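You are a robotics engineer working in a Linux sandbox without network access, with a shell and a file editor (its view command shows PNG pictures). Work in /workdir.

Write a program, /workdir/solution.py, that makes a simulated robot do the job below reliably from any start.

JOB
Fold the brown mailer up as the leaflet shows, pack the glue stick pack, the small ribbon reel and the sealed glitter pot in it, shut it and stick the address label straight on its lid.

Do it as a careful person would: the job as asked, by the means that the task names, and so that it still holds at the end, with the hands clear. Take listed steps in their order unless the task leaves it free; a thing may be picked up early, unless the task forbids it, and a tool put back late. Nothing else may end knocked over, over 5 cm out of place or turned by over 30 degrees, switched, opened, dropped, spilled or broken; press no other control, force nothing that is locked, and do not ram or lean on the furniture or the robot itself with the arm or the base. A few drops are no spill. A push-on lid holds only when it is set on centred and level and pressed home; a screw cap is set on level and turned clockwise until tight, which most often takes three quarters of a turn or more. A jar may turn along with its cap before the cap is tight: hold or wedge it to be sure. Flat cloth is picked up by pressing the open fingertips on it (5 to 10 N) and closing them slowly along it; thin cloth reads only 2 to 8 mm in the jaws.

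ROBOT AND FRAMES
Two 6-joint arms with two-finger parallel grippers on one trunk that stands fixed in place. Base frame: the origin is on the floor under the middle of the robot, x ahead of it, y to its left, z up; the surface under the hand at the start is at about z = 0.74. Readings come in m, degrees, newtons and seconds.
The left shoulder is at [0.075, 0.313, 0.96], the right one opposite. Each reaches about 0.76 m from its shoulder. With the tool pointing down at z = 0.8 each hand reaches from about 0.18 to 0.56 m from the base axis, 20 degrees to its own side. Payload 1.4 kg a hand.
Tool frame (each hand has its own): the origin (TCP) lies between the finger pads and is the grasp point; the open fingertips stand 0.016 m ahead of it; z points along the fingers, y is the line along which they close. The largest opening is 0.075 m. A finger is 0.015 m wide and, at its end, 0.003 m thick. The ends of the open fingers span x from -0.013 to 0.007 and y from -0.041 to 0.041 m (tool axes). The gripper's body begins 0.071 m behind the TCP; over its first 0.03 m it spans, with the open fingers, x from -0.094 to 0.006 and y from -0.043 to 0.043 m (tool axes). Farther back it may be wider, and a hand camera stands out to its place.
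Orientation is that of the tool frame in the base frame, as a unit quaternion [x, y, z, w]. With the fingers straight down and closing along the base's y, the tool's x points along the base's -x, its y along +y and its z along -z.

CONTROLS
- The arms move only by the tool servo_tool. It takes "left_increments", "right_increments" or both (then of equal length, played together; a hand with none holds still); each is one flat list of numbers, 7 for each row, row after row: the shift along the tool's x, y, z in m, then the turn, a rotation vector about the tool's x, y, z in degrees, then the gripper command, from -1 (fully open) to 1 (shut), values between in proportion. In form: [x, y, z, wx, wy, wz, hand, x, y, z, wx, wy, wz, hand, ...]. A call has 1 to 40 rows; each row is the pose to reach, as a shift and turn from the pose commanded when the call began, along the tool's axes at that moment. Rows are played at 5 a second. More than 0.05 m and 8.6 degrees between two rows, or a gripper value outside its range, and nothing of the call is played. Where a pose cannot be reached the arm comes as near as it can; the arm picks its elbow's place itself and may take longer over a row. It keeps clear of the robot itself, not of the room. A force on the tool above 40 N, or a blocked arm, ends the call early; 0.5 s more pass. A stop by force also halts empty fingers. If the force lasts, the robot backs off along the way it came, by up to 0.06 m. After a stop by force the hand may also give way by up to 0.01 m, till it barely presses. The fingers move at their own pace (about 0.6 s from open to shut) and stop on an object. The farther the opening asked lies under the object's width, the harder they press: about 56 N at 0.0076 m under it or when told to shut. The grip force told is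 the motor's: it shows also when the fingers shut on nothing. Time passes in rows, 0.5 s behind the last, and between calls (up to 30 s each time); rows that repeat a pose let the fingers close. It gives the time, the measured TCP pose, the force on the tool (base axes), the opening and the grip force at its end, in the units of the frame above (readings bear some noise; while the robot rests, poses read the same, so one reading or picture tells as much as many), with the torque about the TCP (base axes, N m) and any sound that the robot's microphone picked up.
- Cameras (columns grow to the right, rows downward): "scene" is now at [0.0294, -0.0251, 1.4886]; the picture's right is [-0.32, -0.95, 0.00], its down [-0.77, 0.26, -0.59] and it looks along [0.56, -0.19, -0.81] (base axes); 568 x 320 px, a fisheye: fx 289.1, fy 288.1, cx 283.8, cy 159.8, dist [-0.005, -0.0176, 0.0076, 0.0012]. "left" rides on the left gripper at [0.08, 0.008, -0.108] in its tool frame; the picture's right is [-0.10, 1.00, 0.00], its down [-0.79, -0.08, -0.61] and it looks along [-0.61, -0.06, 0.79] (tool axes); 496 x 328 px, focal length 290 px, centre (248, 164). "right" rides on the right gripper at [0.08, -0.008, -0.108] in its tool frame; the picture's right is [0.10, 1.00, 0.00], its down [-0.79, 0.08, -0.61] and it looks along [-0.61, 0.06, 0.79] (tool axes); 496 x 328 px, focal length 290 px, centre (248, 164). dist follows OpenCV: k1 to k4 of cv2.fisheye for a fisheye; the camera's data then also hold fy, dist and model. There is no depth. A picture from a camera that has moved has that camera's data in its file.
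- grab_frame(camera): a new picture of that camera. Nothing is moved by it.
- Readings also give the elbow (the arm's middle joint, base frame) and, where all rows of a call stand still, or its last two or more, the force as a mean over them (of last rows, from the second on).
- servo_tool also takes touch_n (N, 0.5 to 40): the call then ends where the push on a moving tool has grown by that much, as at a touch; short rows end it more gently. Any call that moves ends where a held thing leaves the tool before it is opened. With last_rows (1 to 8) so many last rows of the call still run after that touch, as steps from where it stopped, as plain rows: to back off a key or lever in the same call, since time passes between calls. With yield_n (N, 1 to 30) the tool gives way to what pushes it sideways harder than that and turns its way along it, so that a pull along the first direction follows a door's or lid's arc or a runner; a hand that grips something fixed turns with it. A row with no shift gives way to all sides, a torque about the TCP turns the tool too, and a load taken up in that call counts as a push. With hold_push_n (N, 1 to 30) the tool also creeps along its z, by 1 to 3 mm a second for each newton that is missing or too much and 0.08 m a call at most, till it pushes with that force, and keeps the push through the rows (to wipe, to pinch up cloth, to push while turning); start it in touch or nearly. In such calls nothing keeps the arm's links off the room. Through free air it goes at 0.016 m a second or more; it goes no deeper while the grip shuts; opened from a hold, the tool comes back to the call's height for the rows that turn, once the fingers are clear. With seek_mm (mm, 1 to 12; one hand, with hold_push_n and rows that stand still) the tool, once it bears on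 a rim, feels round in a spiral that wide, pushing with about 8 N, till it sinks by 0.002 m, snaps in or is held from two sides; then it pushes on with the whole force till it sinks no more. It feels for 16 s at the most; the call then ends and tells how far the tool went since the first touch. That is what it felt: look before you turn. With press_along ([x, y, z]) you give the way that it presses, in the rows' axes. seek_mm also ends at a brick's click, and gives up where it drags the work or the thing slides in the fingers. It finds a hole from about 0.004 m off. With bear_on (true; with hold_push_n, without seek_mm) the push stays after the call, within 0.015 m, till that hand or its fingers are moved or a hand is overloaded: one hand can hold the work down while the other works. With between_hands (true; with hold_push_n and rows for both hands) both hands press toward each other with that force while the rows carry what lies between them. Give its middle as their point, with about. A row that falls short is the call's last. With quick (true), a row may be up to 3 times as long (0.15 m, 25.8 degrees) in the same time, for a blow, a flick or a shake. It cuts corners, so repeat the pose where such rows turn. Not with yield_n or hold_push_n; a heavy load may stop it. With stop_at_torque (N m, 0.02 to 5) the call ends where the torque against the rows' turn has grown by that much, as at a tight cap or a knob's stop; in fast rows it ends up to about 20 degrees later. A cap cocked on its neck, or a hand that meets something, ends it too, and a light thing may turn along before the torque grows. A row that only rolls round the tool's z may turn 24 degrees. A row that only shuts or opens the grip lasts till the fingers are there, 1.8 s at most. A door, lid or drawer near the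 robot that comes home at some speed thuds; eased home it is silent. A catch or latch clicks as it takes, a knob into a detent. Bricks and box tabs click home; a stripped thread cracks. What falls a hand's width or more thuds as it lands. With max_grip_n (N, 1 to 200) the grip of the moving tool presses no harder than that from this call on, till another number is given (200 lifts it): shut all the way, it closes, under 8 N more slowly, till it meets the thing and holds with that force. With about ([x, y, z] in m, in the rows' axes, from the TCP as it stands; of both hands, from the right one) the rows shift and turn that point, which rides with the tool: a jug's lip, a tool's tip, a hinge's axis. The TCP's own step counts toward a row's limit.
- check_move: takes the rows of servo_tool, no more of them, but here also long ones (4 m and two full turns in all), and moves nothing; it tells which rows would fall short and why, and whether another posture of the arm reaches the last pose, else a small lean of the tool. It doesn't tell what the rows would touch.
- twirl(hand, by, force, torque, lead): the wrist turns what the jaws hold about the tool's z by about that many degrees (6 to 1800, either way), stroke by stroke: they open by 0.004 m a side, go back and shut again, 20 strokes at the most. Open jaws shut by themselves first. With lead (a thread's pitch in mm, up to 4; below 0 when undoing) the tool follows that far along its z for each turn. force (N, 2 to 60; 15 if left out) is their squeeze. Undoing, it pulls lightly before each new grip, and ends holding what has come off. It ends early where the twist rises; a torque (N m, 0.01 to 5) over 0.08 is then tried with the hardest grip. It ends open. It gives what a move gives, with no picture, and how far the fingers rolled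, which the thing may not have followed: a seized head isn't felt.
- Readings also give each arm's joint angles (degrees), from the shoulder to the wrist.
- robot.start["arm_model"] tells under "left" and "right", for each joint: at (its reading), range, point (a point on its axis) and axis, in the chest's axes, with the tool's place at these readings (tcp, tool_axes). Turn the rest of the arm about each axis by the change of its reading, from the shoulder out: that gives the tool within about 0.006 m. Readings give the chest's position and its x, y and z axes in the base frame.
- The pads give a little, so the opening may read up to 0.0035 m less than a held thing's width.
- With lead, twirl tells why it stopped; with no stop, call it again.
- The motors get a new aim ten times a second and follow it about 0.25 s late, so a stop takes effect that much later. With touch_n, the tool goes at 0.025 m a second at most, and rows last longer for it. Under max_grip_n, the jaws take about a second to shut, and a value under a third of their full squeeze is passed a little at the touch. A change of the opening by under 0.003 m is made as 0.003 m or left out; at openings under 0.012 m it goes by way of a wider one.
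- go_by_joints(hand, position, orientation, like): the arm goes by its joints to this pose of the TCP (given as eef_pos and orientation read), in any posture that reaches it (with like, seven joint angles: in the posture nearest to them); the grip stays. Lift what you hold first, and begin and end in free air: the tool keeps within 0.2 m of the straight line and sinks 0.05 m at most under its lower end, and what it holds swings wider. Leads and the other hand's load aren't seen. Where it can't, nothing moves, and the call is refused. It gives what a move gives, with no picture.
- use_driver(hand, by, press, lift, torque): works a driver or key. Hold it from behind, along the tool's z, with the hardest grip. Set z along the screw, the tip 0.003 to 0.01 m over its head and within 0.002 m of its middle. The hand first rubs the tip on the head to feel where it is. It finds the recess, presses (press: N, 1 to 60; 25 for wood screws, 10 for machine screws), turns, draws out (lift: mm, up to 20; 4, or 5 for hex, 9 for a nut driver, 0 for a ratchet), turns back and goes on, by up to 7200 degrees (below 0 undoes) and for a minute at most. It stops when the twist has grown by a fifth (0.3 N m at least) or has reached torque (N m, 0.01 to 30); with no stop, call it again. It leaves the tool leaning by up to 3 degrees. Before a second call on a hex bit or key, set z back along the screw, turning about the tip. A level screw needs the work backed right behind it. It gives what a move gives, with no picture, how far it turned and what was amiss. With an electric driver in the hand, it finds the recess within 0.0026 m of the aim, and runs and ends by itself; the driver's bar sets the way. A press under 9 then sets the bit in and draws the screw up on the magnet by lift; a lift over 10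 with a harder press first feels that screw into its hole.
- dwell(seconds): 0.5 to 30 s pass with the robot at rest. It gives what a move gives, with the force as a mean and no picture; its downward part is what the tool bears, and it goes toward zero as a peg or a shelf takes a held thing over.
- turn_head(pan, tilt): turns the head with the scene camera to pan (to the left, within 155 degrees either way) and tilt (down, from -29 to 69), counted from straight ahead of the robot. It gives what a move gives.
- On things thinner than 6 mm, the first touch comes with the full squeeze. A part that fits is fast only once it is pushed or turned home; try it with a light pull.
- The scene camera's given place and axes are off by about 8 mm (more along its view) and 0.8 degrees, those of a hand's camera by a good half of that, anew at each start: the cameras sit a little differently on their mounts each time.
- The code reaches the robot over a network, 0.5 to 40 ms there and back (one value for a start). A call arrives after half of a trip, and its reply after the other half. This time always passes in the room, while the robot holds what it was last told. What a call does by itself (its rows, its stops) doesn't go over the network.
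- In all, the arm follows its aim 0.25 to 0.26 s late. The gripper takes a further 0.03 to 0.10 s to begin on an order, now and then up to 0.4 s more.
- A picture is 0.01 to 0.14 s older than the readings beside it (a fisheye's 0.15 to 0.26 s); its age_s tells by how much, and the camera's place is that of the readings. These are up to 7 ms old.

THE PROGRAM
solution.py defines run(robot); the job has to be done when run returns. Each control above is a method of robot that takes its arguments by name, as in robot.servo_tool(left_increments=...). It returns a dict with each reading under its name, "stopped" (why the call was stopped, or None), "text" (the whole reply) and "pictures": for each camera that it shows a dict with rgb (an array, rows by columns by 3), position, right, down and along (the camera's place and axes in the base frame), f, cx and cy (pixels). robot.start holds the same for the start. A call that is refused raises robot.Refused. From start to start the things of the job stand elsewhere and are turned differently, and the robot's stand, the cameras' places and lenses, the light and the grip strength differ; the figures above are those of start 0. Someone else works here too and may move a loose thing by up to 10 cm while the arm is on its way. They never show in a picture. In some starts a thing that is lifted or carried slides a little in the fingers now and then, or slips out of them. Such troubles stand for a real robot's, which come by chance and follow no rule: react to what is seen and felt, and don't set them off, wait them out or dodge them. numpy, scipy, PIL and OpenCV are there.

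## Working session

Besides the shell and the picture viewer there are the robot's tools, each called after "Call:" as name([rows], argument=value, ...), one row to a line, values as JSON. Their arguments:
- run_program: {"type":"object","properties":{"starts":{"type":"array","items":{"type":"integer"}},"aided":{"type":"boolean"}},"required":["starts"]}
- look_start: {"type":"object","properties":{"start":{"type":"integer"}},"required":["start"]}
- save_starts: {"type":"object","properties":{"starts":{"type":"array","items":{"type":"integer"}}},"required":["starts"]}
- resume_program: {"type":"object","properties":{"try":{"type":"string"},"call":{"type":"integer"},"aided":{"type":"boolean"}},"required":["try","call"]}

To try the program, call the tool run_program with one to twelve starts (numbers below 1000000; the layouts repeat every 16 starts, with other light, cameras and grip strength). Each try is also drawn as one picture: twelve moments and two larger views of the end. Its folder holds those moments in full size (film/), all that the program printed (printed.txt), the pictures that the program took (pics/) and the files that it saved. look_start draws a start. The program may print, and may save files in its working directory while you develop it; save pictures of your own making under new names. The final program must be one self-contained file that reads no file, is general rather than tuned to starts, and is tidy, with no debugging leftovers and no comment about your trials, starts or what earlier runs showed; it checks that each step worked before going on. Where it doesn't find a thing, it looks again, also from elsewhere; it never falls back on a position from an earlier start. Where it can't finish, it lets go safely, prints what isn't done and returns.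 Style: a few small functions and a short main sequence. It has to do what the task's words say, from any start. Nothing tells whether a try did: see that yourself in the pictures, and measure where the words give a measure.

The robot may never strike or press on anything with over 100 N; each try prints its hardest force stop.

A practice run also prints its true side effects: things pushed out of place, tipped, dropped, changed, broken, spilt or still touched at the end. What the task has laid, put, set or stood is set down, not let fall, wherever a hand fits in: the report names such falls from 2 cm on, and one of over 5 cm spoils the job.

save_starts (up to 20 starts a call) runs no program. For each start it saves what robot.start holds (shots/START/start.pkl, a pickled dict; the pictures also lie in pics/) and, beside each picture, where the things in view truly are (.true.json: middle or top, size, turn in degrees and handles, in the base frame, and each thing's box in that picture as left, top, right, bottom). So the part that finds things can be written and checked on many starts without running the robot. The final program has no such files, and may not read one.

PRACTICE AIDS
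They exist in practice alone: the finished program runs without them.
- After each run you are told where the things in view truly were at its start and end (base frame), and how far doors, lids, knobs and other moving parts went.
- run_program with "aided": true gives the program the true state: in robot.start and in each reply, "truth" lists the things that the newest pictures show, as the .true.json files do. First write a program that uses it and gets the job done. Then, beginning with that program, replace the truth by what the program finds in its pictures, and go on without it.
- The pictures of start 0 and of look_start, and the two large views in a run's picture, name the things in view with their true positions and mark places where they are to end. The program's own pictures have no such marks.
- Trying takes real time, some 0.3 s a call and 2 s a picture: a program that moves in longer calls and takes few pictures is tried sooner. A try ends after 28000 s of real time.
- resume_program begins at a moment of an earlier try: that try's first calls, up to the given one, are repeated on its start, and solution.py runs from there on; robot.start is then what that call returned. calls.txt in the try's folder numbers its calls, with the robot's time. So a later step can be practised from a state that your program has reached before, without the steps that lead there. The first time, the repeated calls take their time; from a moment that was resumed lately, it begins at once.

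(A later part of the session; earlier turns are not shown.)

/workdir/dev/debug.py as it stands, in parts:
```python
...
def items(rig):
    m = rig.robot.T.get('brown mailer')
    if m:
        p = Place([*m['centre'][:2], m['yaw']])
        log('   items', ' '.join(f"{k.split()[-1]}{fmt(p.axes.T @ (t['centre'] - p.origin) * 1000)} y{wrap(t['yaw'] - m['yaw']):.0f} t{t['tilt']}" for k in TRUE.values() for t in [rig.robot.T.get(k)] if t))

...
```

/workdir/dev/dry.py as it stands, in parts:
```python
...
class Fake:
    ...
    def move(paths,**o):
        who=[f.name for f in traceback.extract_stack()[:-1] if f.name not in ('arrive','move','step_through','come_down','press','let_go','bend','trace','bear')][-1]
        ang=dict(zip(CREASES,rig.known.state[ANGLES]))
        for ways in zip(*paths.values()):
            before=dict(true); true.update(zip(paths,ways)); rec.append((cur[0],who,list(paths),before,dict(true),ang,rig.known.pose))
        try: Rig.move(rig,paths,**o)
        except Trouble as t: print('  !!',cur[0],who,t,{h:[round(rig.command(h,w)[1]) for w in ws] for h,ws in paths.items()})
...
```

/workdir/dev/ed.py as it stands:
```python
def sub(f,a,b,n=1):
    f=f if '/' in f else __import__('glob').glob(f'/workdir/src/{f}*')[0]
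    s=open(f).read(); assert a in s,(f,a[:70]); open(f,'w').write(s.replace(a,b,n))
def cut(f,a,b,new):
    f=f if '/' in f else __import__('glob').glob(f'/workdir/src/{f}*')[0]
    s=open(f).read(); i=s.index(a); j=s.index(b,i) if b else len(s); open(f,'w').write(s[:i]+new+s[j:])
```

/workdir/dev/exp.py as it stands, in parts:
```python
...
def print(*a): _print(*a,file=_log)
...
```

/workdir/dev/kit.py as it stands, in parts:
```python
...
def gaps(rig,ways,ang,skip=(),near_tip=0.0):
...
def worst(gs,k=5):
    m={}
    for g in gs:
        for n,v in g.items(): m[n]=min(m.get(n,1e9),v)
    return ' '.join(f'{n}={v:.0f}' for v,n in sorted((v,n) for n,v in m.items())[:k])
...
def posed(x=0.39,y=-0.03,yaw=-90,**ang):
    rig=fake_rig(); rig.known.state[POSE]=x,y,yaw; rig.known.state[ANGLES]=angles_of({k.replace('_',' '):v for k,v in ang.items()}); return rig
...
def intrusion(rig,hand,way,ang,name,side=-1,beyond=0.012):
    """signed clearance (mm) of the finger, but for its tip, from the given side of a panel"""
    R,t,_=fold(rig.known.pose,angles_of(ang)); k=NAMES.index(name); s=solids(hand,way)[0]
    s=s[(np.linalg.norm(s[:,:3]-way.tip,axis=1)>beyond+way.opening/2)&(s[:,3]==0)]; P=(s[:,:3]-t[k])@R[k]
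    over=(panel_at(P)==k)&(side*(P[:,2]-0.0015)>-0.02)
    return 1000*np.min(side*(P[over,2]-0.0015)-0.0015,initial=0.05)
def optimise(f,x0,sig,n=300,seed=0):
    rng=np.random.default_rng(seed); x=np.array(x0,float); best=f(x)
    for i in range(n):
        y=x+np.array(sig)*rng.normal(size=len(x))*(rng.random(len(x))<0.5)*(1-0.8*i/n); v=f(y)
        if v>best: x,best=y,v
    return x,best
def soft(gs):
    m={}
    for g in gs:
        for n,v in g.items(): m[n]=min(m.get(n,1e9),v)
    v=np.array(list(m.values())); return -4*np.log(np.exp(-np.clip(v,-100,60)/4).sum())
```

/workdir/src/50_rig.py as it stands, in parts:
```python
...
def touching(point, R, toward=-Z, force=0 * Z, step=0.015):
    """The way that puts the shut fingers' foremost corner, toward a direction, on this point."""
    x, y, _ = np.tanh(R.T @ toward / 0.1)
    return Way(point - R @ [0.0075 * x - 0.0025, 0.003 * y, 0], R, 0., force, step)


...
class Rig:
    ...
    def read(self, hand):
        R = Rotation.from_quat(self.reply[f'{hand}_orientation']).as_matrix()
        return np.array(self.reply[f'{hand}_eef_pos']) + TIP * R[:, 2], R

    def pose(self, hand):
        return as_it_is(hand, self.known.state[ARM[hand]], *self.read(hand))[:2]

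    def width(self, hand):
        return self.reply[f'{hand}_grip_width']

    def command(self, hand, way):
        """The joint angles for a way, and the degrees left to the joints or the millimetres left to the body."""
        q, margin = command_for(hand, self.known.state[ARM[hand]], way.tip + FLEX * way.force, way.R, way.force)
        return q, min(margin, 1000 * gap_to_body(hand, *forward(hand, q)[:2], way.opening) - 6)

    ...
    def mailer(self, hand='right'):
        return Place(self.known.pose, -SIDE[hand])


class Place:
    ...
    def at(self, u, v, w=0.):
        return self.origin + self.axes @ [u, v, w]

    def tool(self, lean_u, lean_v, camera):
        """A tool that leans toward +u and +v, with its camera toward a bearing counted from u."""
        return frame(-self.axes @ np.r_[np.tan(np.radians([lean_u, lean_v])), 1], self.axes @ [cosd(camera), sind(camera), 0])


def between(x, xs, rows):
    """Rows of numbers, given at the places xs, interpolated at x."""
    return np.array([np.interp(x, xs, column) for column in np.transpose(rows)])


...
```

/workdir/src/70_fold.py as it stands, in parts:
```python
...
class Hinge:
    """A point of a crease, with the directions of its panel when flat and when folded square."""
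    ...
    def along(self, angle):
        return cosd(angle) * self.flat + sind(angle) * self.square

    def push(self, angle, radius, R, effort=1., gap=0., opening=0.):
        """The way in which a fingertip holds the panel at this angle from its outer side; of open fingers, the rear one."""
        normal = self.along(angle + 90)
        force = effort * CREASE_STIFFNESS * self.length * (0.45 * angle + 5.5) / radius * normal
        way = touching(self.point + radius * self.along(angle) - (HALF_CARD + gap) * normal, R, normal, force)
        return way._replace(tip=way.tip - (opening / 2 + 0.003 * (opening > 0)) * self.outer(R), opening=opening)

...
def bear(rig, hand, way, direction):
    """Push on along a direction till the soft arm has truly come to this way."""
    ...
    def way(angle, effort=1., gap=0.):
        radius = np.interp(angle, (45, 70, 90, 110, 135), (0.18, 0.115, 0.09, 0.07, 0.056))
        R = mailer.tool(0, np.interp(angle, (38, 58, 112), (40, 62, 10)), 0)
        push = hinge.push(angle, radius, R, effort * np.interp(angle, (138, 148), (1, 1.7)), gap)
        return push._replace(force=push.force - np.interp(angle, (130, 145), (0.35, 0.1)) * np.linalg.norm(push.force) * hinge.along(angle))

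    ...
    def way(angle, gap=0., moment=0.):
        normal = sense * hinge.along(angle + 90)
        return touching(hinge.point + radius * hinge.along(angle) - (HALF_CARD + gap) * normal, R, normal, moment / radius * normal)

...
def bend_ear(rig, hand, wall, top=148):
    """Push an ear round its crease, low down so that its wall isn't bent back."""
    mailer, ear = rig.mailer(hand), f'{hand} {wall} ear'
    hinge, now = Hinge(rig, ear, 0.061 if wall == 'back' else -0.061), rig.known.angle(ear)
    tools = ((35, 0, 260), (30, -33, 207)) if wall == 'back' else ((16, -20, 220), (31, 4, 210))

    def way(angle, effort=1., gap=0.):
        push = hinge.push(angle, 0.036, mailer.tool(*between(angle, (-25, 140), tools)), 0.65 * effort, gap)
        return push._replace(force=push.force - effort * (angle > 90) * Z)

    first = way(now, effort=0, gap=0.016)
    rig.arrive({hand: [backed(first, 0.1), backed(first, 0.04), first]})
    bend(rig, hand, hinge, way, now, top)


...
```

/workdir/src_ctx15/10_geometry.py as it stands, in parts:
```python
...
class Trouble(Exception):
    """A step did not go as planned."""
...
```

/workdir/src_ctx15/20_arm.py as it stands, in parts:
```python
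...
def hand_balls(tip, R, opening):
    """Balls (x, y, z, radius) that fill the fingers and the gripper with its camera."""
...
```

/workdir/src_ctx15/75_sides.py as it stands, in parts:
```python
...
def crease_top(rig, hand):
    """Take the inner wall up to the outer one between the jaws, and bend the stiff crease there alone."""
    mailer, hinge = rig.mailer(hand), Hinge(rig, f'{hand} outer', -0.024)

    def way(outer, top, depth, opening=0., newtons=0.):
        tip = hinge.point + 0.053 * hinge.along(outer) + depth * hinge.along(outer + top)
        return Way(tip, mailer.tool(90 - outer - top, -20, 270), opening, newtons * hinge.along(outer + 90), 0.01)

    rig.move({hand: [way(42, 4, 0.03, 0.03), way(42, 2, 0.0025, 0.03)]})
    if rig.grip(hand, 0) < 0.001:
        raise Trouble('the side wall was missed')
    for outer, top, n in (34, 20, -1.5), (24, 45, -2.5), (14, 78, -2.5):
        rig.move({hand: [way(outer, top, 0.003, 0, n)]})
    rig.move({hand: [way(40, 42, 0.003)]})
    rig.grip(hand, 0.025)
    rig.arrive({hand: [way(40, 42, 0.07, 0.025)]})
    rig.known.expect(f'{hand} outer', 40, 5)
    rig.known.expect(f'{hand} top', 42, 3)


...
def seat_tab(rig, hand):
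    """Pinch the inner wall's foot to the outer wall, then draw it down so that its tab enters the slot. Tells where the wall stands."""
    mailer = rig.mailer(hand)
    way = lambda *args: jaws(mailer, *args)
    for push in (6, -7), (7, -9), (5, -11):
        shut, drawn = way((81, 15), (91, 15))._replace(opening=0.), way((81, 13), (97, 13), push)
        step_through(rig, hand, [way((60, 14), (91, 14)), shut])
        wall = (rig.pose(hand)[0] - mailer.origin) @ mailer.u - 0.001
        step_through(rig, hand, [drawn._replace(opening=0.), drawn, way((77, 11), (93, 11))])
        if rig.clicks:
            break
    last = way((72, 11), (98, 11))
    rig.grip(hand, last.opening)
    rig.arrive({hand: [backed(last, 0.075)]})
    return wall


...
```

```bash
cd /workdir && cat dev/k20.py dev/k21.py; sed -n '/-- 5 folding the right ears/,/== s6/p' runs/101_start46/log.txt | cut -c1-190
```

```text
exec(open('/workdir/dev/k18.py').read().split('for hand in SIDE')[0])
BOX['wing']=91
def holder(rig,lu,lv,cam,v=0):
    mh=rig.mailer('left'); return touching(mh.at(0.085,v/1000,0.056),mh.tool(lu,lv,cam),force=-18*Z)
def flap_way(rig,psi,u,lean,cam,opening=0.):
    m=rig.mailer(); h=Hinge(rig,'flap',u/1000,{'back':90,'lid':0}); T=spin(psi*np.cross(h.flat,h.square))
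    return Way(h.point+0.015*h.along(psi),T@m.tool(lean,0,cam),opening)
def corner_way(rig,phi,psi,u,lean,cam,a=0.02,d=0.034):
    m=rig.mailer(); h=Hinge(rig,'flap',u/1000,{'back':90,'lid':phi})
    A=h.point-a*h.flat-HALF_CARD*h.square; B=h.point+d*h.along(psi)-HALF_CARD*h.along(psi+90)
    y=unit(A-B); down=np.cross(m.u,y); down*=-np.sign(down[2])
    return Way((A+B)/2,frame(cosd(lean)*down-sind(lean)*m.u,m.u*cosd(cam)),np.linalg.norm(A-B))
if __name__=='__main__':
  for u,lean,cam in (0,20,0),(0,35,0),(15,45,0),(0,10,0),(0,20,180),(0,35,180):
    out=[]
    for x,y in (0.38,0.02),(0.41,-0.02),(0.39,-0.11):
        rig=posed(x,y,-90); gs=[]
        for psi in 0,50,95:
            w=flap_way(rig,psi,u,lean,cam)
            g=gaps(rig,{'right':w,'left':holder(rig,35,-15,290)},{**BOX,'flap':psi},skip=[('r','flap'),('l','left top'),('l','left inner'),('l','left outer'),('l','left front ear'),('l','left back ear')]); g['env']=envelope(rig,'right',w); gs.append(g)
        out.append(worst(gs,3))
    print('flap',u,lean,cam,' | '.join(out))
  for u,lean,cam in (-30,20,0),(-20,35,0),(0,35,0),(-30,45,0),(-30,20,180),(-30,35,180):
    out=[]
    for x,y in (0.38,0.02),(0.41,-0.02),(0.39,-0.11):
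        rig=posed(x,y,-90); gs=[]
        for phi,psi in (50,57),(52,90),(58,115),(66,115):
            w=corner_way(rig,phi,psi,u,lean,cam)
            g=gaps(rig,{'right':w,'left':holder(rig,35,-15,290)},{**BOX,'flap':psi,'lid':phi},skip=[('r','flap'),('r','lid'),('l','left top'),('l','left inner'),('l','left outer'),('l','left front ear'),('l','left back ear')]); g['env']=envelope(rig,'right',w); gs.append(g)
        out.append(worst(gs,4))
    print('shut',u,lean,cam,' | '.join(out))
__name__='x'; exec(open('/workdir/dev/k20.py').read())
def flap_way(rig,phi,psi,u,lean,cam,opening=0.):
    m=rig.mailer(); h=Hinge(rig,'flap',u/1000,{'back':90,'lid':phi}); T=spin((phi+psi)*np.cross(h.flat,h.square))
    return Way(h.point+0.015*h.along(psi),T@m.tool(lean,0,cam),opening)
for phi,psi in (-10,80),(-20,95),(-30,100),(-40,100),(-45,110):
  for u,lean,cam in (0,20,0),(0,35,0):
    out=[]
    for x,y in (0.38,0.02),(0.41,-0.02),(0.39,-0.11):
        rig=posed(x,y,-90); gs=[]
        for a,b in (0,0),(phi/2,psi/2),(phi,psi):
            w=flap_way(rig,a,b,u,lean,cam)
            g=gaps(rig,{'right':w,'left':holder(rig,38,-15,290)},{**BOX,'flap':b,'lid':a},skip=[('r','flap'),('r','lid'),('l','left wing'),('l','left top'),('l','left inner'),('l','left outer'),('l','left front ear'),('l','left back ear')]); g['env']=envelope(rig,'right',w); gs.append(g)
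        out.append(worst(gs,3))
    print('flap',phi,psi,u,lean,cam,' | '.join(out), np.round(rig.command('right',w)[0]))
-- 5 folding the right ears
239 come_down: l(-18 7 17) e(-2 -1 -1) F(-1 -1 2) w0 | (416 -4 741) -92 t0 
241 press: l(-19 5 3) e(-2 -2 -4) F(-2 -1 20) w0 | (416 -5 741) -92 t0 
242 bend_ear: r(113 87 10) e(0 1 2) F(1 -1 0) w0 | (417 -5 741) -92 t0 
244 bend: r(52 34 14) e(-0 6 2) F(0 -2 1) w0 | (417 -5 741) -92 t0 back=79 RbackE=159
245 bear: r(55 31 13) e(-0 7 -0) F(-1 2 -2) w0 | (417 -5 741) -92 t0 RbackE=152
246 wait 10 | (417 -5 741) -92 t0 RbackE=151
247 bend: r(141 -2 72) e(-0 2 1) F(-1 2 -0) w0 | (417 -5 741) -92 t0 RbackE=87
249 bend_ear: r(111 -86 6) e(0 0 -0) F(1 -0 1) w0 | (417 -5 741) -92 t0 
251 bend: r(57 -38 8) e(-1 -10 -4) F(0 3 0) w0 | (417 -5 741) -92 t0 RfrontE=160
252 bear: r(63 -31 10) e(0 -12 -4) F(1 -0 -0) w0 | (417 -5 741) -92 t0 RfrontE=147
253 wait 10 | (417 -5 741) -92 t0 
254 bend: r(138 -22 76) e(-1 -1 -1) F(-1 -0 -2) w0 | (417 -5 741) -92 t0 RfrontE=82
256 let_go: l(-14 8 95) e(2 1 -2) F(1 2 -1) w0 | (417 -5 741) -92 t0 
262   look scene ok n331 0.87  (417 -8 -92) front=81~1 back=78~1 LfrontE=82~2 LbackE=87~2 RfrontE=84~3 RbackE=87~3 | (417 -5 741) -92 t0 
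262   look left ok n289 0.78 dtip(-0 -1 0) (417 -8 -92) front=81~1 back=78~1 LfrontE=82~1 LbackE=88~2 RfrontE=85~2 RbackE=87~2 | (417 -5 741) -92 t0 
262   look right ok n287 0.82 dtip(0 -1 0) (417 -8 -92) front=81~1 back=78~1 LfrontE=82~1 LbackE=88~1 RfrontE=83~2 RbackE=88~2 | (417 -5 741) -92 t0 
262 SURVEY back 81>78/79 front 80>81/82 RbackE 89>88/87 RfrontE 89>83/82 cpu1.4
== s6: call 262, t=0 s, real 943 s
```

```bash
cd /workdir && cat > dev/e2.py <<'E'
exec(open('/workdir/dev/kit.py').read())
PL=[(0.39,0.0),(0.39,-0.09),(0.425,-0.13),(0.425,0.04),(0.40,0.13)]
def env(rig,hand,way,u0=0.225):
    s=hand_balls(*way[:3]); m=rig.mailer(); q=(s[:,:3]-m.origin)@m.axes
    return 1000*np.min(np.hypot(np.maximum(u0-q[:,0],0),np.maximum(q[:,2]-0.076,0))-s[:,3])
rigs=[posed(x,y,-90,back=78,front=81) for x,y in PL]
def evaluate(wall,xs,tools,angles=(-25,0,25,50,75,100,125,148),show=False):
    gs=[]; ear=f'right {wall} ear'
    for k,rig in enumerate(rigs):
        m=rig.mailer(); hinge=Hinge(rig,ear,0.061 if wall=='back' else -0.061); mh=rig.mailer('left')
        hold=touching(mh.at(0.02,0.005,0.003),mh.tool(35,-20,-10),force=-20*Z)
        for a in angles:
            w=hinge.push(a,0.036,m.tool(*between(a,xs,tools)),0.65)
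            if k:
                gs.append({'joint':rig.command('right',w)[1]}); 
                if a in (100,148) and k<4:
                    g=gaps(rig,{'right':w,'left':hold},{}); gs.append({n:g[n] for n in ('j5','wrists')})
                continue
            ang={'back':78,'front':81,'left back ear':85,'left front ear':85,'right back ear':87 if wall=='front' else a,'right front ear':a if wall=='front' else -17}
            g=gaps(rig,{'right':w,'left':hold},ang,skip=[('r',ear)]); g={n:v for n,v in g.items() if not n.startswith('l:')}
            g['env']=env(rig,'right',w); g['intr']=intrusion(rig,'right',w,ang,ear)+6; gs.append(g)
            if show: print('  ',a,np.round(between(a,xs,tools)),worst([g],6))
    return gs
if __name__=='__main__':
    for wall,tools in ('back',((35,0,260),(30,-33,207))),('front',((16,-20,220),(31,4,210))):
        print(wall,worst(evaluate(wall,(-25,140),tools,show=True),9))
E
time python3 dev/e2.py
```

```text
   -25 [ 35.   0. 260.] env=-5 intr=-4 r:Rwing=13 r:table=18 r:back=31 r:stand=45
   0 [ 34.  -5. 252.] env=-16 intr=1 r:Rwing=16 r:table=21 r:back=32 r:stand=45
   25 [ 33. -10. 244.] env=-22 intr=4 r:table=21 r:Rwing=24 r:back=35 r:stand=45
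   50 [ 33. -15. 236.] env=-20 intr=7 r:table=23 r:Rwing=30 r:back=34 r:stand=45
   75 [ 32. -20. 228.] env=-16 intr=9 r:table=25 r:Rwing=30 r:back=30 r:stand=45
   100 [ 31. -25. 220.] env=-6 intr=11 r:table=24 r:back=26 r:Rwing=31 r:lid=43
   125 [ 30. -30. 212.] env=8 intr=13 r:back=20 r:table=22 hands=28 r:Rwing=29
   148 [ 30. -33. 207.] hands=6 intr=9 r:back=17 r:RfrontE=19 r:table=21 r:front=22
back env=-22 intr=-4 hands=6 r:Rwing=13 r:back=17 joint=17 r:table=18 r:RfrontE=19 r:front=22
   -25 [ 16. -20. 220.] intr=-8 env=-7 r:table=21 r:stand=23 r:joint=26 r:front=32
   0 [ 18. -16. 218.] env=-9 intr=-1 r:table=23 r:front=27 r:joint=31 r:stand=45
   25 [ 21. -13. 217.] env=-11 intr=3 r:front=22 r:table=24 r:joint=38 r:stand=45
   50 [ 23.  -9. 215.] env=-17 intr=7 r:table=22 r:front=34 r:RbackE=39 r:stand=45
   75 [ 25.  -5. 214.] env=-16 intr=9 r:table=21 r:RbackE=24 r:front=32 r:Rwing=44
   100 [ 27.  -2. 212.] env=-5 intr=11 r:RbackE=14 r:table=19 r:front=29 r:Rwing=31
   125 [ 30.   2. 211.] r:RbackE=7 env=10 intr=12 r:table=17 r:Rwing=21 r:front=25
   148 [ 31.   4. 210.] r:RbackE=7 intr=10 r:Rwing=10 r:table=14 r:front=14 env=20
front env=-17 intr=-8 r:RbackE=7 r:Rwing=10 r:table=14 r:front=14 joint=21 r:stand=23 r:joint=26
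real	0m0.850s
user	0m0.999s
sys	0m0.056s
```

```bash
cd /workdir && cat > dev/e3.py <<'E'
__name__='x'; exec(open('/workdir/dev/e2.py').read())
wall=sys.argv[1]; xs=(-25,30,85,140)
t0={'back':((35,0,260),(30,-33,207)),'front':((16,-20,220),(31,4,210))}[wall]
x0=np.concatenate([between(a,(-25,140),t0) for a in xs])
def f(x):
    t=x.reshape(4,3); gs=evaluate(wall,xs,t)
    gs=[{k:(v+10 if k=='intr' else v+4 if k=='env' else v) for k,v in g.items()} for g in gs]
    return soft(gs)-0.0004*np.sum(np.diff(t,axis=0)**2)
for seed in 0,1,2:
    x,b=optimise(f,x0,[6,6,14]*4,700,seed); t=np.round(x.reshape(4,3)); print(wall,round(b,1),t.tolist(),worst(evaluate(wall,xs,t),9),flush=True)
E
(python3 dev/e3.py back & python3 dev/e3.py front; wait)
```

```text
front 2.6 [[-0.0, -27.0, 217.0], [-1.0, -24.0, 213.0], [10.0, -20.0, 208.0], [21.0, 0.0, 204.0]] intr=-3 r:front=11 joint=11 r:RbackE=12 hands=12 env=14 r:stand=15 r:Rwing=18 r:table=20
back 3.3 [[35.0, 7.0, 286.0], [28.0, -17.0, 265.0], [16.0, -25.0, 238.0], [39.0, -37.0, 235.0]] intr=-2 env=7 r:Rwing=10 r:back=16 joint=18 r:table=20 r:RfrontE=22 r:lid=24 r:front=31
front 2.4 [[-2.0, -27.0, 218.0], [1.0, -18.0, 217.0], [10.0, -18.0, 221.0], [35.0, -8.0, 216.0]] intr=-4 r:front=9 r:RbackE=10 joint=11 env=12 r:stand=14 r:table=17 r:Rwing=22 r:joint=22
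back 3.5 [[35.0, 9.0, 285.0], [29.0, -15.0, 266.0], [22.0, -30.0, 248.0], [36.0, -36.0, 226.0]] intr=-1 env=6 r:Rwing=10 joint=13 r:back=17 r:RfrontE=19 r:table=20 r:lid=25 r:front=27
front 2.6 [[4.0, -27.0, 214.0], [5.0, -16.0, 213.0], [11.0, -23.0, 212.0], [24.0, 1.0, 203.0]] intr=-3 env=9 joint=10 r:front=11 r:RbackE=11 r:Rwing=15 r:stand=17 hands=17 r:table=18
back 3.0 [[36.0, 2.0, 286.0], [25.0, -20.0, 264.0], [25.0, -26.0, 250.0], [31.0, -37.0, 251.0]] intr=-4 env=8 r:Rwing=9 r:back=17 r:lid=19 r:table=22 r:RfrontE=23 joint=28 r:front=29
```

```bash
cd /workdir && cat > dev/e4.py <<'E'
__name__='x'; exec(open('/workdir/dev/e2.py').read())
for wall,xs,t in ('back',(-25,65,140),((35,7,286),(22,-24,254),(34,-36,230))),('front',(-25,65,140),((3,-26,215),(7,-19,212),(28,-1,207))):
    print(wall,worst(evaluate(wall,xs,t,show=True),9))
E
python3 dev/e4.py; sed -n '/-- 7 rolling the right/,/== s8/p' runs/101_start46/log.txt | cut -c1-170 | sed -E "s/ 74[01]\) / /; s/ t0 / /"
```

```text
   -25 [ 35.   7. 286.] intr=-2 r:Rwing=10 env=13 r:table=20 r:back=32 r:joint=40
   0 [ 31.  -2. 277.] intr=-1 env=8 r:Rwing=9 r:table=23 r:back=36 r:stand=45
   25 [ 28. -10. 268.] intr=-0 r:Rwing=6 env=9 r:table=29 r:back=34 r:stand=45
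   50 [ 24. -19. 259.] intr=3 r:Rwing=7 env=17 r:back=32 r:table=34 r:stand=45
   75 [ 24. -26. 251.] intr=6 r:Rwing=11 env=18 r:back=29 r:table=35 r:lid=42
   100 [ 28. -30. 243.] intr=10 env=11 r:Rwing=16 r:back=24 r:table=32 r:lid=37
   125 [ 32. -34. 235.] intr=11 env=14 r:Rwing=17 r:back=18 r:table=27 r:lid=30
   148 [ 34. -36. 230.] intr=8 r:Rwing=11 r:back=17 r:RfrontE=19 r:table=22 r:lid=25
back intr=-2 r:Rwing=6 env=8 r:back=17 joint=18 r:RfrontE=19 r:table=20 r:lid=25 r:front=26
   -25 [  3. -26. 215.] intr=-4 env=13 r:stand=18 r:table=24 r:joint=26 r:front=27
   0 [  4. -24. 214.] intr=1 env=11 r:front=19 r:table=26 r:joint=29 r:stand=37
   25 [  5. -22. 213.] intr=4 env=13 r:front=19 r:table=28 r:joint=32 r:stand=45
   50 [  6. -20. 212.] intr=4 env=13 r:table=31 r:front=32 r:joint=34 hands=39
   75 [ 10. -17. 211.] intr=6 env=12 r:RbackE=25 hands=26 r:front=28 r:table=31
   100 [ 17. -11. 210.] env=7 intr=8 r:RbackE=17 r:front=23 hands=25 r:table=26
   125 [ 24.  -5. 208.] r:RbackE=10 intr=10 env=14 r:front=19 r:table=22 hands=26
   148 [ 28.  -1. 207.] intr=9 r:front=9 r:RbackE=11 r:table=17 r:Rwing=18 env=20
front intr=-4 env=7 r:front=9 r:RbackE=10 joint=10 r:table=17 r:stand=18 r:Rwing=18 hands=25
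-- 7 rolling the right wall
282 come_down: l(-15 9 24) e(1 2 6) F(1 2 0) w0 | (422 -9 -92 
285 press: l(-19 6 3) e(-3 -2 -3) F(-2 -3 19) w0 | (422 -9 -92 
286 raise_side: r(176 -21 100) e(-0 -1 -2) F(2 -3 1) w60 | (422 -9 -92 
288   look right ok n120 0.63 dtip(-4 -1 -0) (422 -14 -92) front=81~0 back=78~0 LfrontE=82~1 LbackE=88~1 RfrontE=83~1 RbackE=88~1 Router=20~1 | (422 -9 -92 
289 raise_side: r(177 -18 25) e(1 2 1) F(-1 0 1) w60 | (422 -9 -92 
291 raise_side: r(123 -22 86) e(-1 -2 -0) F(-0 2 1) w30 | (422 -9 -92 front=85 Rinner=4 Router=55 Rtop=4
292 crease_top: r(129 -26 39) e(-1 -2 0) F(-0 1 1) w30 | (422 -9 -92 Rinner=2 Router=33 Rtop=1
293 grip r(129 -26 39) F(1 1 1) w2.0/58N | (422 -9 -92 Router=41
294 crease_top: r(133 -29 34) e(-1 -5 0) F(-0 2 0) w2/58N | (421 -10 -94 Rinner=6 Router=34 Rtop=13
295 crease_top: r(138 -30 25) e(0 -6 -1) F(-2 3 0) w2/58N | (421 -10 -94 Rinner=8 Router=22 Rtop=39
296 crease_top: r(139 -31 15) e(-1 -7 -3) F(1 -2 2) w2/58N | (421 -10 -94 Rinner=7 Router=10 Rtop=74
297 crease_top: r(130 -30 37) e(1 -6 -2) F(1 3 -0) w2/58N | (421 -10 -94 Rinner=4 Router=35 Rtop=44
298 grip r(130 -28 37) F(-1 1 -0) w25.1/0N | (421 -10 -94 Rinner=2 Router=33 Rtop=38
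299 crease_top: r(138 -26 104) e(-0 -2 -1) F(0 1 -1) w25 | (421 -10 -94 Router=30 Rtop=36
301 square_walls: r(170 21 161) e(-0 1 1) F(-0 2 0) w0 | (421 -10 -94 
303 nudge: r(114 102 102) e(-0 -1 2) F(0 1 1) w0 | (421 -10 -94 
305 nudge: r(109 38 106) e(3 -5 -8) F(1 -2 -0) w0 | (421 -10 -94 back=92 lid=2 Rwing=5
306 nudge: r(157 101 143) e(3 -2 -3) F(0 -1 -1) w0 | (421 -10 -94 back=88 Rwing=2
308 square_walls: r(167 22 161) e(-3 2 1) F(-0 3 0) w0 | (421 -10 -94 
311 nudge: r(66 -86 42) e(-1 0 1) F(0 -2 2) w0 | (421 -10 -94 
313 nudge: r(66 -57 44) e(2 -5 -3) F(1 -4 0) w0 | (421 -10 -94 front=93 lid=1 RfrontE=87 Router=29
314 nudge: r(95 -97 91) e(-2 2 -1) F(-1 1 -0) w0 | (421 -10 -94 front=87 RfrontE=82
317 roll_side: r(191 -13 46) e(0 -2 -0) F(-1 -0 0) w10 | (421 -10 -94 
319 roll_side: r(111 -10 49) e(-2 1 2) F(-0 0 3) w72 | (421 -10 -94 front=85 RfrontE=84 Rinner=9 Router=60 Rtop=80
320 roll_side: r(85 -11 52) e(-3 -0 -1) F(2 -1 0) w52 | (421 -10 -94 front=84 RfrontE=86 Rinner=7 Router=70 Rtop=82
321 roll_side: r(69 -11 53) e(-4 0 -0) F(3 -1 2) w48 | (421 -10 -94 RbackE=90 RfrontE=90 Rinner=5 Router=90 Rtop=68
322 roll_side: r(70 -12 37) e(-0 -1 -4) F(1 1 3) w48 | (421 -10 -94 Rinner=13 Rtop=91
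323 roll_side: r(68 -12 25) e(-2 -1 -1) F(0 -1 3) w43 | (421 -10 -94 Rinner=36 Rtop=94
324 roll_side: r(68 -10 16) e(-2 1 2) F(2 -2 3) w43 | (421 -10 -94 front=85 Rinner=45 Rtop=96
325 seat_tab: r(74 -8 16) e(-2 3 2) F(-3 1 -0) w31/1N | (422 -10 -94 Rinner=55 Rtop=97
326 seat_tab: r(84 -9 17) e(-2 2 2) F(-3 1 2) w9/58N | (422 -10 -94 Rinner=112 Rtop=68
327 seat_tab: r(88 -10 15) e(-1 1 2) F(-8 1 12) w9/58N | (422 -10 -94 
328 seat_tab: r(93 -14 6) e(4 -3 -7) F(-7 1 5) w16/3N | (421 -12 -94 Rinner=101 Router=90 Rtop=80
329 seat_tab: r(81 -10 12) e(-4 1 1) F(-0 2 -0) w16 | (421 -12 -94 Rinner=99
330 seat_tab: r(74 -10 15) e(-1 1 1) F(1 -1 -0) w31 | (421 -12 -94 
   >> heard: click
331 seat_tab: r(86 -9 15) e(-0 2 -0) F(-4 3 -2) w9/58N | (422 -12 -94 front=86 Rinner=101
332 seat_tab: r(91 -11 12) e(2 -0 -1) F(-10 1 9) w9/58N | (421 -12 -94 
333 seat_tab: r(95 -15 4) e(6 -4 -9) F(-7 1 5) w16/3N | (421 -14 -94 front=88 Rinner=99 Rtop=81
334 seat_tab: r(83 -10 12) e(-2 1 1) F(2 -1 -2) w16 | (421 -14 -94 
335 grip r(83 -10 11) F(1 -0 -1) w25.7/0N | (421 -14 -94 
336 seat_tab: r(84 -46 77) e(-1 2 -0) F(-2 3 -1) w26 | (421 -14 -94 
338 click_tab: r(83 -1 74) e(-0 -1 2) F(1 -1 0) w0 | (421 -14 -94 
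341 press: r(86 -4 57) e(2 -3 -3) F(-0 -0 9) w0 | (421 -14 -94 back=88 Rinner=93 Rtop=86
342 let_go: r(84 1 100) e(0 2 0) F(-0 -1 -1) w0 | (421 -14 -94 
344 let_go: l(-18 7 95) e(1 -1 -2) F(-1 1 -2) w0 | (422 -14 -94 
351   look scene ok n316 0.88  (422 -16 -94) front=87~1 back=88~1 LfrontE=82~1 LbackE=88~1 RfrontE=83~1 RbackE=88~1 Router=89~1 Rtop=90~1 Rinner=79~2 | (422 -14 -94 
351   look left ok n226 0.71 dtip(-0 0 0) (422 -16 -94) front=87~1 back=88~0 LfrontE=82~1 LbackE=89~1 RfrontE=83~1 RbackE=88~1 Router=89~1 Rtop=90~1 Rinner=79~2 | (422 -1
351   look right ok n285 0.83 dtip(0 -0 0) (422 -16 -94) front=87~1 back=88~0 LfrontE=82~1 LbackE=89~1 RfrontE=83~1 RbackE=88~1 Router=89~1 Rtop=90~1 Rinner=79~2 | (422 -
351 SURVEY Router 90>89/90 Rinner 90>79/93 cpu0.8
== s8: call 351, t=0 s, real 1267 s
```

```bash
cd /workdir && python3 - <<'E'
exec(open('/workdir/dev/ed.py').read())
sub('70',"    tools = ((35, 0, 260), (30, -33, 207)) if wall == 'back' else ((16, -20, 220), (31, 4, 210))","    tools = ((36, 7, 285), (25, -23, 256), (33, -36, 228)) if wall == 'back' else ((4, -26, 215), (8, -19, 212), (29, 0, 208))")
sub('70',"between(angle, (-25, 140), tools)","between(angle, (-25, 65, 140), tools)")
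sub('75',"""    rig.move({hand: [way(42, 4, 0.03, 0.03), way(42, 2, 0.0025, 0.03)]})
""","""    astride = way(52, 2, 0.0025, 0.03)
    rig.move({hand: [way(52, 4, 0.03, 0.03), astride]})
    bear(rig, hand, astride, -hinge.along(54))
""")
sub('75',"(34, 20, -1.5), (24, 45, -2.5), (14, 78, -2.5)","(41, 20, -1.5), (28, 45, -2.5), (14, 78, -2.5)")
sub('75',"""        wall = (rig.pose(hand)[0] - mailer.origin) @ mailer.u - 0.001
""","""        if rig.width(hand) > 0.018:
            raise Trouble('the inner wall did not fold down')
        wall = (rig.pose(hand)[0] - mailer.origin) @ mailer.u - 0.001
""")
sub('75',"    astride = way(52, 2, 0.0025, 0.03)\n    rig.move({hand: [way(52, 4, 0.03, 0.03), astride]})\n    bear(rig, hand, astride,","    deep = way(52, 2, 0.0025, 0.03)\n    rig.move({hand: [way(52, 4, 0.03, 0.03), deep]})\n    bear(rig, hand, deep,")
E
grep -h "seat_tab.*/58N\|seat_tab.*/[4-7][0-9]N" runs/09[5-9]_*/log.txt runs/10[01]_*/log.txt | grep -o " w[0-9]*/" | sort | uniq -c; cat dev/tk.py; python3 dev/tk.py 101; sed -n '/-- 16 shutting/,$p' runs/101_start33/log.txt | cut -c1-150 | sed -E "s/ 74[01]\) / /; s/ t0 / /" | head -75
```

```text
      1  w33/
      4  w34/
      4  w35/
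      4  w36/
      1  w37/
    171  w8/
     49  w9/
import glob,re,sys
for f in sorted(sum((glob.glob(f'/workdir/runs/{p}*/log.txt') for p in sys.argv[1:]),[])):
    st={'lid':0,'flap':0,'Lwing':0,'Rwing':0,'Linner':0,'Rinner':0}; cur=[]
    for l in open(f).read().split('\n'):
        if '|' in l:
            for k,v in re.findall(r'(\w+)=(-?\d+)',l.split('|')[-1]): st[k]=int(v)
        m=re.match(r'\d+ tuck_flap: r\((\S+) (\S+) (\S+)\) e\((\S+) (\S+) (\S+)\) F\((\S+) (\S+) (\S+)\)',l)
        if m:
            if not cur: pre=f"w{st['Lwing']},{st['Rwing']} i{st['Linner']},{st['Rinner']}"
            cur.append(f"{st['lid']}/{st['flap']}({m[5]},{m[6]})")
        if 'SURVEY' in l and cur: print(f.split('/')[-2][:3]+f.split('/')[-2][9:],pre,*cur[-8:],'->',st['lid']); cur=[]
10132 w89,86 i84,86 40/117(-19,-5) 42/130(-13,-7) 44/136(-2,-2) 49/136(6,6) 60/132(5,5) 68/116(0,-2) 73/102(-1,-7) 77/100(2,-9) -> 91
10133 w82,91 i84,96 28/121(-11,-4) 38/129(-11,-7) 39/139(-1,-4) 46/140(5,2) 53/140(6,4) 59/132(6,0) 62/120(6,-1) 68/82(6,-6) -> 53
10133 w94,91 i84,96 53/71(-3,-9) 62/71(-5,-11) 72/71(-4,-10) 78/71(1,-4) 83/68(4,4) 83/68(4,0) 76/68(-12,-12) 76/68(-7,-11) -> 53
10133 w94,91 i84,96 53/72(-3,-9) 62/72(-5,-11) 72/72(-3,-10) 79/72(0,-5) 83/68(3,4) 83/68(4,1) 82/68(-3,-7) 76/68(-5,-12) -> 53
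10135 w88,82 i84,86 40/117(-17,-7) 53/126(-20,-16) 58/131(-15,-18) 58/136(-7,-13) 64/134(5,-0) 66/126(7,-2) 70/106(4,-6) 75/101(7,-8) -> 91
10138 w86,88 i84,91 40/119(-20,-3) 41/132(-13,-5) 44/137(-1,1) 52/137(6,6) 61/135(6,4) 68/124(4,-2) 76/101(-1,-9) 79/99(2,-10) -> 91
10139 w85,82 i84,90 30/126(-14,-5) 32/136(-7,-6) 38/140(3,-0) 47/140(8,4) 54/138(6,4) 61/130(4,-1) 66/115(2,-5) 67/104(6,-4) -> 92
10140 w86,85 i84,92 33/121(-14,-4) 40/130(-10,-6) 44/136(-2,-2) 48/138(6,5) 57/136(5,5) 62/128(5,1) 62/128(7,1) 62/128(11,1) -> 92
10142 w83,84 i84,91 36/119(-15,-3) 39/132(-11,-7) 43/137(-2,-3) 51/137(4,1) 58/137(6,3) 63/127(5,-0) 69/106(1,-5) 72/102(4,-7) -> 91
10144 w85,88 i84,91 40/106(-12,-0) 54/112(-17,-10) 64/112(-19,-16) 73/115(-19,-23) 73/115(-3,-4) 73/101(-2,-5) 76/100(-4,-8) 79/99(-0,-9) -> 91
10146 w90,84 i84,94 32/119(-14,-3) 39/131(-11,-7) 43/136(-3,-3) 50/137(3,2) 58/135(4,3) 66/121(0,-3) 72/102(-3,-9) 74/102(1,-10) -> 91
10147 w88,88 i84,93 33/120(-16,-5) 37/133(-9,-7) 40/139(2,-2) 47/139(8,5) 56/137(6,5) 64/126(3,-1) 70/107(1,-6) 73/102(4,-8) -> 91
-- 16 shutting the lid
561 hold_wall: l(-111 -28 99) e(-1 -4 -1) F(-1 -2 0) w0 | (433 -136 -92 
563   look left ok n296 0.68 dtip(-3 1 -0) (427 -138 -91) front=87~0 back=89~0 lid=-39~1 flap=55~1 LfrontE=81~1 LbackE=92~1 Louter=88~0 Ltop=90~1 Linn
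564 hold_wall: l(-84 -14 71) e(-0 2 1) F(-1 -3 -0) w0 | (433 -136 -92 
566 hold_wall: l(-85 -18 50) e(-1 -2 -9) F(-1 -0 17) w0 | (433 -136 -92 
567 tuck_flap: r(-38 134 174) e(0 -0 1) F(0 -2 -0) w12 | (433 -136 -92 
569 tuck_flap: r(-39 87 177) e(-1 2 0) F(0 2 0) w12 | (433 -136 -92 back=90 flap=62 lid=-29
570 tuck_flap: r(-39 61 179) e(-2 2 2) F(1 -2 -0) w21 | (433 -136 -92 flap=67 lid=-17
571 tuck_flap: r(-37 25 165) e(-1 1 1) F(-0 -0 1) w38 | (433 -136 -92 flap=74 lid=4
572 tuck_flap: r(-37 0 139) e(-1 -4 -3) F(-1 4 3) w44 | (433 -136 -92 flap=90 lid=21
573 tuck_flap: r(-36 2 128) e(1 -6 -3) F(-1 -2 3) w39 | (433 -136 -92 flap=106
574 tuck_flap: r(-37 -1 121) e(1 -11 -4) F(0 -0 4) w32 | (433 -136 -92 flap=121 Lwing=86 lid=28
575 tuck_flap: r(-38 -10 105) e(1 -11 -7) F(1 -2 5) w32 | (433 -136 -92 flap=129 Lwing=90 lid=38
576 tuck_flap: r(-38 -9 97) e(0 -1 -4) F(1 -2 3) w32 | (433 -136 -92 back=91 flap=139 Lwing=92 lid=39
577 tuck_flap: r(-40 -16 88) e(-1 5 2) F(-2 3 1) w32/3N | (433 -136 -92 flap=140 Lwing=95 lid=46
578 tuck_flap: r(-40 -21 80) e(-2 6 4) F(0 -1 5) w32/3N | (433 -136 -92 flap=140 Lwing=96 lid=53
579 tuck_flap: r(-39 -26 78) e(-1 6 0) F(-2 2 -2) w32/4N | (433 -136 -92 flap=132 Lwing=97 lid=59
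580 tuck_flap: r(-38 -30 80) e(-0 6 -1) F(-1 1 3) w34/4N | (433 -136 -92 flap=120 lid=62
581 tuck_flap: r(-38 -39 75) e(-0 6 -6) F(-1 4 2) w51/1N | (433 -136 -92 flap=82 Lwing=100 lid=68
582 let_go: l(-85 -20 80) e(-1 -4 -8) F(1 2 -2) w0 | (433 -136 742) -92 flap=79 Lwing=95
586 press_lid: r(-33 -49 59) e(4 -1 -9) F(0 0 7) w51/1N | (428 -140 -91 flap=64 Lwing=91 lid=83
587 press_lid: r(-33 -50 53) e(5 -1 -4) F(2 -2 16) w51 | (428 -140 -91 flap=52 front=91 lid=86
588 wait 10 | (428 -140 -91 flap=47
589 let_go: r(-37 -50 115) e(0 -1 -2) F(-0 0 -2) w51 | (429 -138 -91 flap=65 lid=53
595   look scene ok n207 0.69  (423 -140 -91) front=87~0 back=89~0 lid=59~1 flap=89~3 LfrontE=81~1 LbackE=92~1 Louter=88~0 Ltop=90~1 Linner=103~1 Lwin
595   look left ok n233 0.58 dtip(0 1 -0) (422 -140 -91) front=87~0 back=89~0 lid=57~1 flap=86~2 LfrontE=81~1 LbackE=92~1 Louter=88~0 Ltop=90~1 Linner
595   look right ok n228 0.62 dtip(-0 -1 -0) (423 -140 -91) front=87~0 back=89~0 lid=57~0 flap=86~2 LfrontE=81~1 LbackE=92~1 Louter=88~0 Ltop=90~1 Lin
595 SURVEY lid 91>57/53 cpu0.7
   TROUBLE the lid did not stay bent
600   look scene ok n193 0.72  (423 -140 -91) front=87~0 back=89~0 lid=58~1 flap=86~2 LfrontE=81~1 LbackE=92~1 Louter=88~0 Ltop=90~1 Linner=103~1 Lwin
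600   look left ok n226 0.61 dtip(0 0 0) (422 -140 -91) front=87~0 back=89~0 lid=57~1 flap=85~2 LfrontE=81~1 LbackE=92~1 Louter=88~0 Ltop=90~1 Linner=
600   look right ok n229 0.63 dtip(0 -1 -0) (423 -140 -91) front=87~0 back=89~0 lid=57~0 flap=85~2 LfrontE=81~1 LbackE=92~1 Louter=88~0 Ltop=90~1 Linn
600 SURVEY lid 57>57/53 cpu0.6
601 hold_wall: l(-111 -24 101) e(-1 0 1) F(-1 -1 2) w0 | (429 -138 -91 
604   look left FAIL n167 0.33 dtip(0 0 0) (423 -140 -91) front=87~0 back=89~0 lid=57~0 flap=85~2 LfrontE=81~1 LbackE=92~1 Louter=88~0 Ltop=90~1 Linne
605 hold_wall: l(-84 -19 69) e(-0 -2 -1) F(-1 -1 2) w0 | (429 -138 -91 Lwing=92
608 hold_wall: l(-86 -20 50) e(-2 -3 -8) F(0 -2 18) w0 | (429 -138 -91 Lwing=94
609 tuck_flap: r(-39 -41 100) e(-1 -2 -3) F(0 1 2) w61 | (429 -138 -91 
611 tuck_flap: r(-34 9 123) e(4 4 -6) F(-1 3 0) w39 | (429 -138 -91 back=90 flap=71 Rtop=82
612 tuck_flap: r(-35 -1 117) e(5 -3 -9) F(-1 3 0) w32 | (429 -138 -91 
613 tuck_flap: r(-35 -12 106) e(7 -5 -11) F(-1 2 1) w32 | (429 -138 -91 Lwing=95 lid=62
614 tuck_flap: r(-36 -19 95) e(8 -4 -10) F(-1 1 -0) w32 | (429 -138 -91 Lwing=98 lid=72
615 tuck_flap: r(-39 -20 88) e(6 1 -4) F(-0 -1 2) w32 | (429 -138 -91 Lwing=101 lid=78
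616 tuck_flap: r(-38 -24 80) e(0 4 4) F(2 -3 7) w32 | (429 -138 -91 flap=68 Lwing=109 lid=83
617 tuck_flap: r(-36 -28 78) e(2 4 0) F(-2 0 1) w32 | (429 -138 -91 back=91 Lwing=110
618 tuck_flap: r(-28 -47 70) e(9 -12 -12) F(-0 -1 1) w35 | (429 -138 -91 Lwing=101 lid=76
619 tuck_flap: r(-28 -51 69) e(10 -7 -11) F(1 -1 2) w50 | (429 -138 -91 
620 let_go: l(-85 -17 89) e(-1 -0 1) F(3 3 0) w0 | (429 -138 -91 Lwing=92 lid=77
624 press_lid: r(-29 -55 59) e(9 -7 -9) F(1 0 8) w50 | (428 -138 -91 flap=59 Lwing=91 lid=85
625 press_lid: r(-28 -56 54) e(9 -7 -4) F(3 -5 18) w50 | (428 -138 -91 flap=45 lid=86
626 wait 10 | (428 -138 -91 flap=41
627 let_go: r(-36 -49 117) e(1 -0 0) F(1 -1 -1) w50 | (430 -134 -92 flap=62 lid=53
633   look scene ok n204 0.71  (423 -136 -92) front=87~0 back=89~0 lid=59~1 flap=89~3 LfrontE=81~1 LbackE=92~1 Louter=88~0 Ltop=90~1 Linner=103~1 Lwin
633   look left ok n220 0.56 dtip(0 0 -0) (423 -136 -92) front=87~0 back=89~0 lid=57~1 flap=87~2 LfrontE=81~1 LbackE=92~1 Louter=88~0 Ltop=90~1 Linner
633   look right ok n239 0.62 dtip(0 -0 -0) (423 -136 -92) front=87~0 back=89~0 lid=57~0 flap=86~2 LfrontE=81~1 LbackE=92~1 Louter=88~0 Ltop=90~1 Linn
633 SURVEY lid 91>57/53 cpu0.7
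   TROUBLE the lid did not stay bent
638   look scene ok n190 0.75  (423 -136 -92) front=87~0 back=89~0 lid=58~1 flap=86~2 LfrontE=81~1 LbackE=92~1 Louter=88~0 Ltop=90~1 Linner=103~1 Lwin
638   look left ok n233 0.56 dtip(0 -0 -0) (423 -136 -92) front=87~0 back=89~0 lid=57~1 flap=85~2 LfrontE=81~1 LbackE=92~1 Louter=88~0 Ltop=90~1 Linne
638   look right ok n228 0.63 dtip(-0 -1 0) (423 -136 -92) front=87~0 back=89~0 lid=57~0 flap=85~2 LfrontE=81~1 LbackE=92~1 Louter=88~0 Ltop=90~1 Linn
638 SURVEY lid 57>57/53 cpu0.7
639 hold_wall: l(-108 -24 99) e(2 -0 -1) F(2 2 1) w0 | (430 -134 -92 
642   look left FAIL n165 0.35 dtip(0 0 0) (423 -136 -92) front=87~0 back=89~0 lid=57~0 flap=85~2 LfrontE=81~1 LbackE=92~1 Louter=88~0 Ltop=90~1 Linne
643 hold_wall: l(-84 -18 69) e(-0 -2 -1) F(-1 -1 1) w0 | (430 -134 -92 
645 hold_wall: l(-85 -19 50) e(-1 -3 -8) F(1 1 17) w0 | (430 -134 -92 Lwing=94
646 tuck_flap: r(-38 -41 99) e(-1 -2 -3) F(0 0 -0) w61 | (430 -134 -92 
648 tuck_flap: r(-33 8 123) e(5 3 -6) F(0 -1 -0) w39 | (430 -134 -92 back=90 flap=72
649 tuck_flap: r(-35 -1 117) e(7 -3 -9) F(-0 3 0) w32 | (430 -134 -92 
650 tuck_flap: r(-36 -12 106) e(8 -5 -11) F(-1 4 0) w32 | (430 -134 -92 Lwing=96 lid=62
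651 tuck_flap: r(-37 -19 95) e(8 -3 -10) F(0 1 3) w32 | (430 -134 -92 Lwing=99 lid=72
652 tuck_flap: r(-39 -22 86) e(7 0 -5) F(-0 1 2) w32 | (430 -134 -92 Lwing=103 lid=79
653 tuck_flap: r(-37 -25 80) e(0 3 4) F(-0 -1 5) w32 | (430 -134 -92 flap=68 Lwing=110 lid=83
654 tuck_flap: r(-37 -28 79) e(1 4 1) F(-1 2 0) w32 | (429 -134 -92 back=91 Lwing=111
655 tuck_flap: r(-32 -39 75) e(6 -3 -7) F(1 -1 4) w35 | (429 -134 -92 lid=82
656 tuck_flap: r(-29 -49 69) e(9 -5 -12) F(0 -1 2) w50 | (429 -134 -92 Lwing=102 lid=76
```

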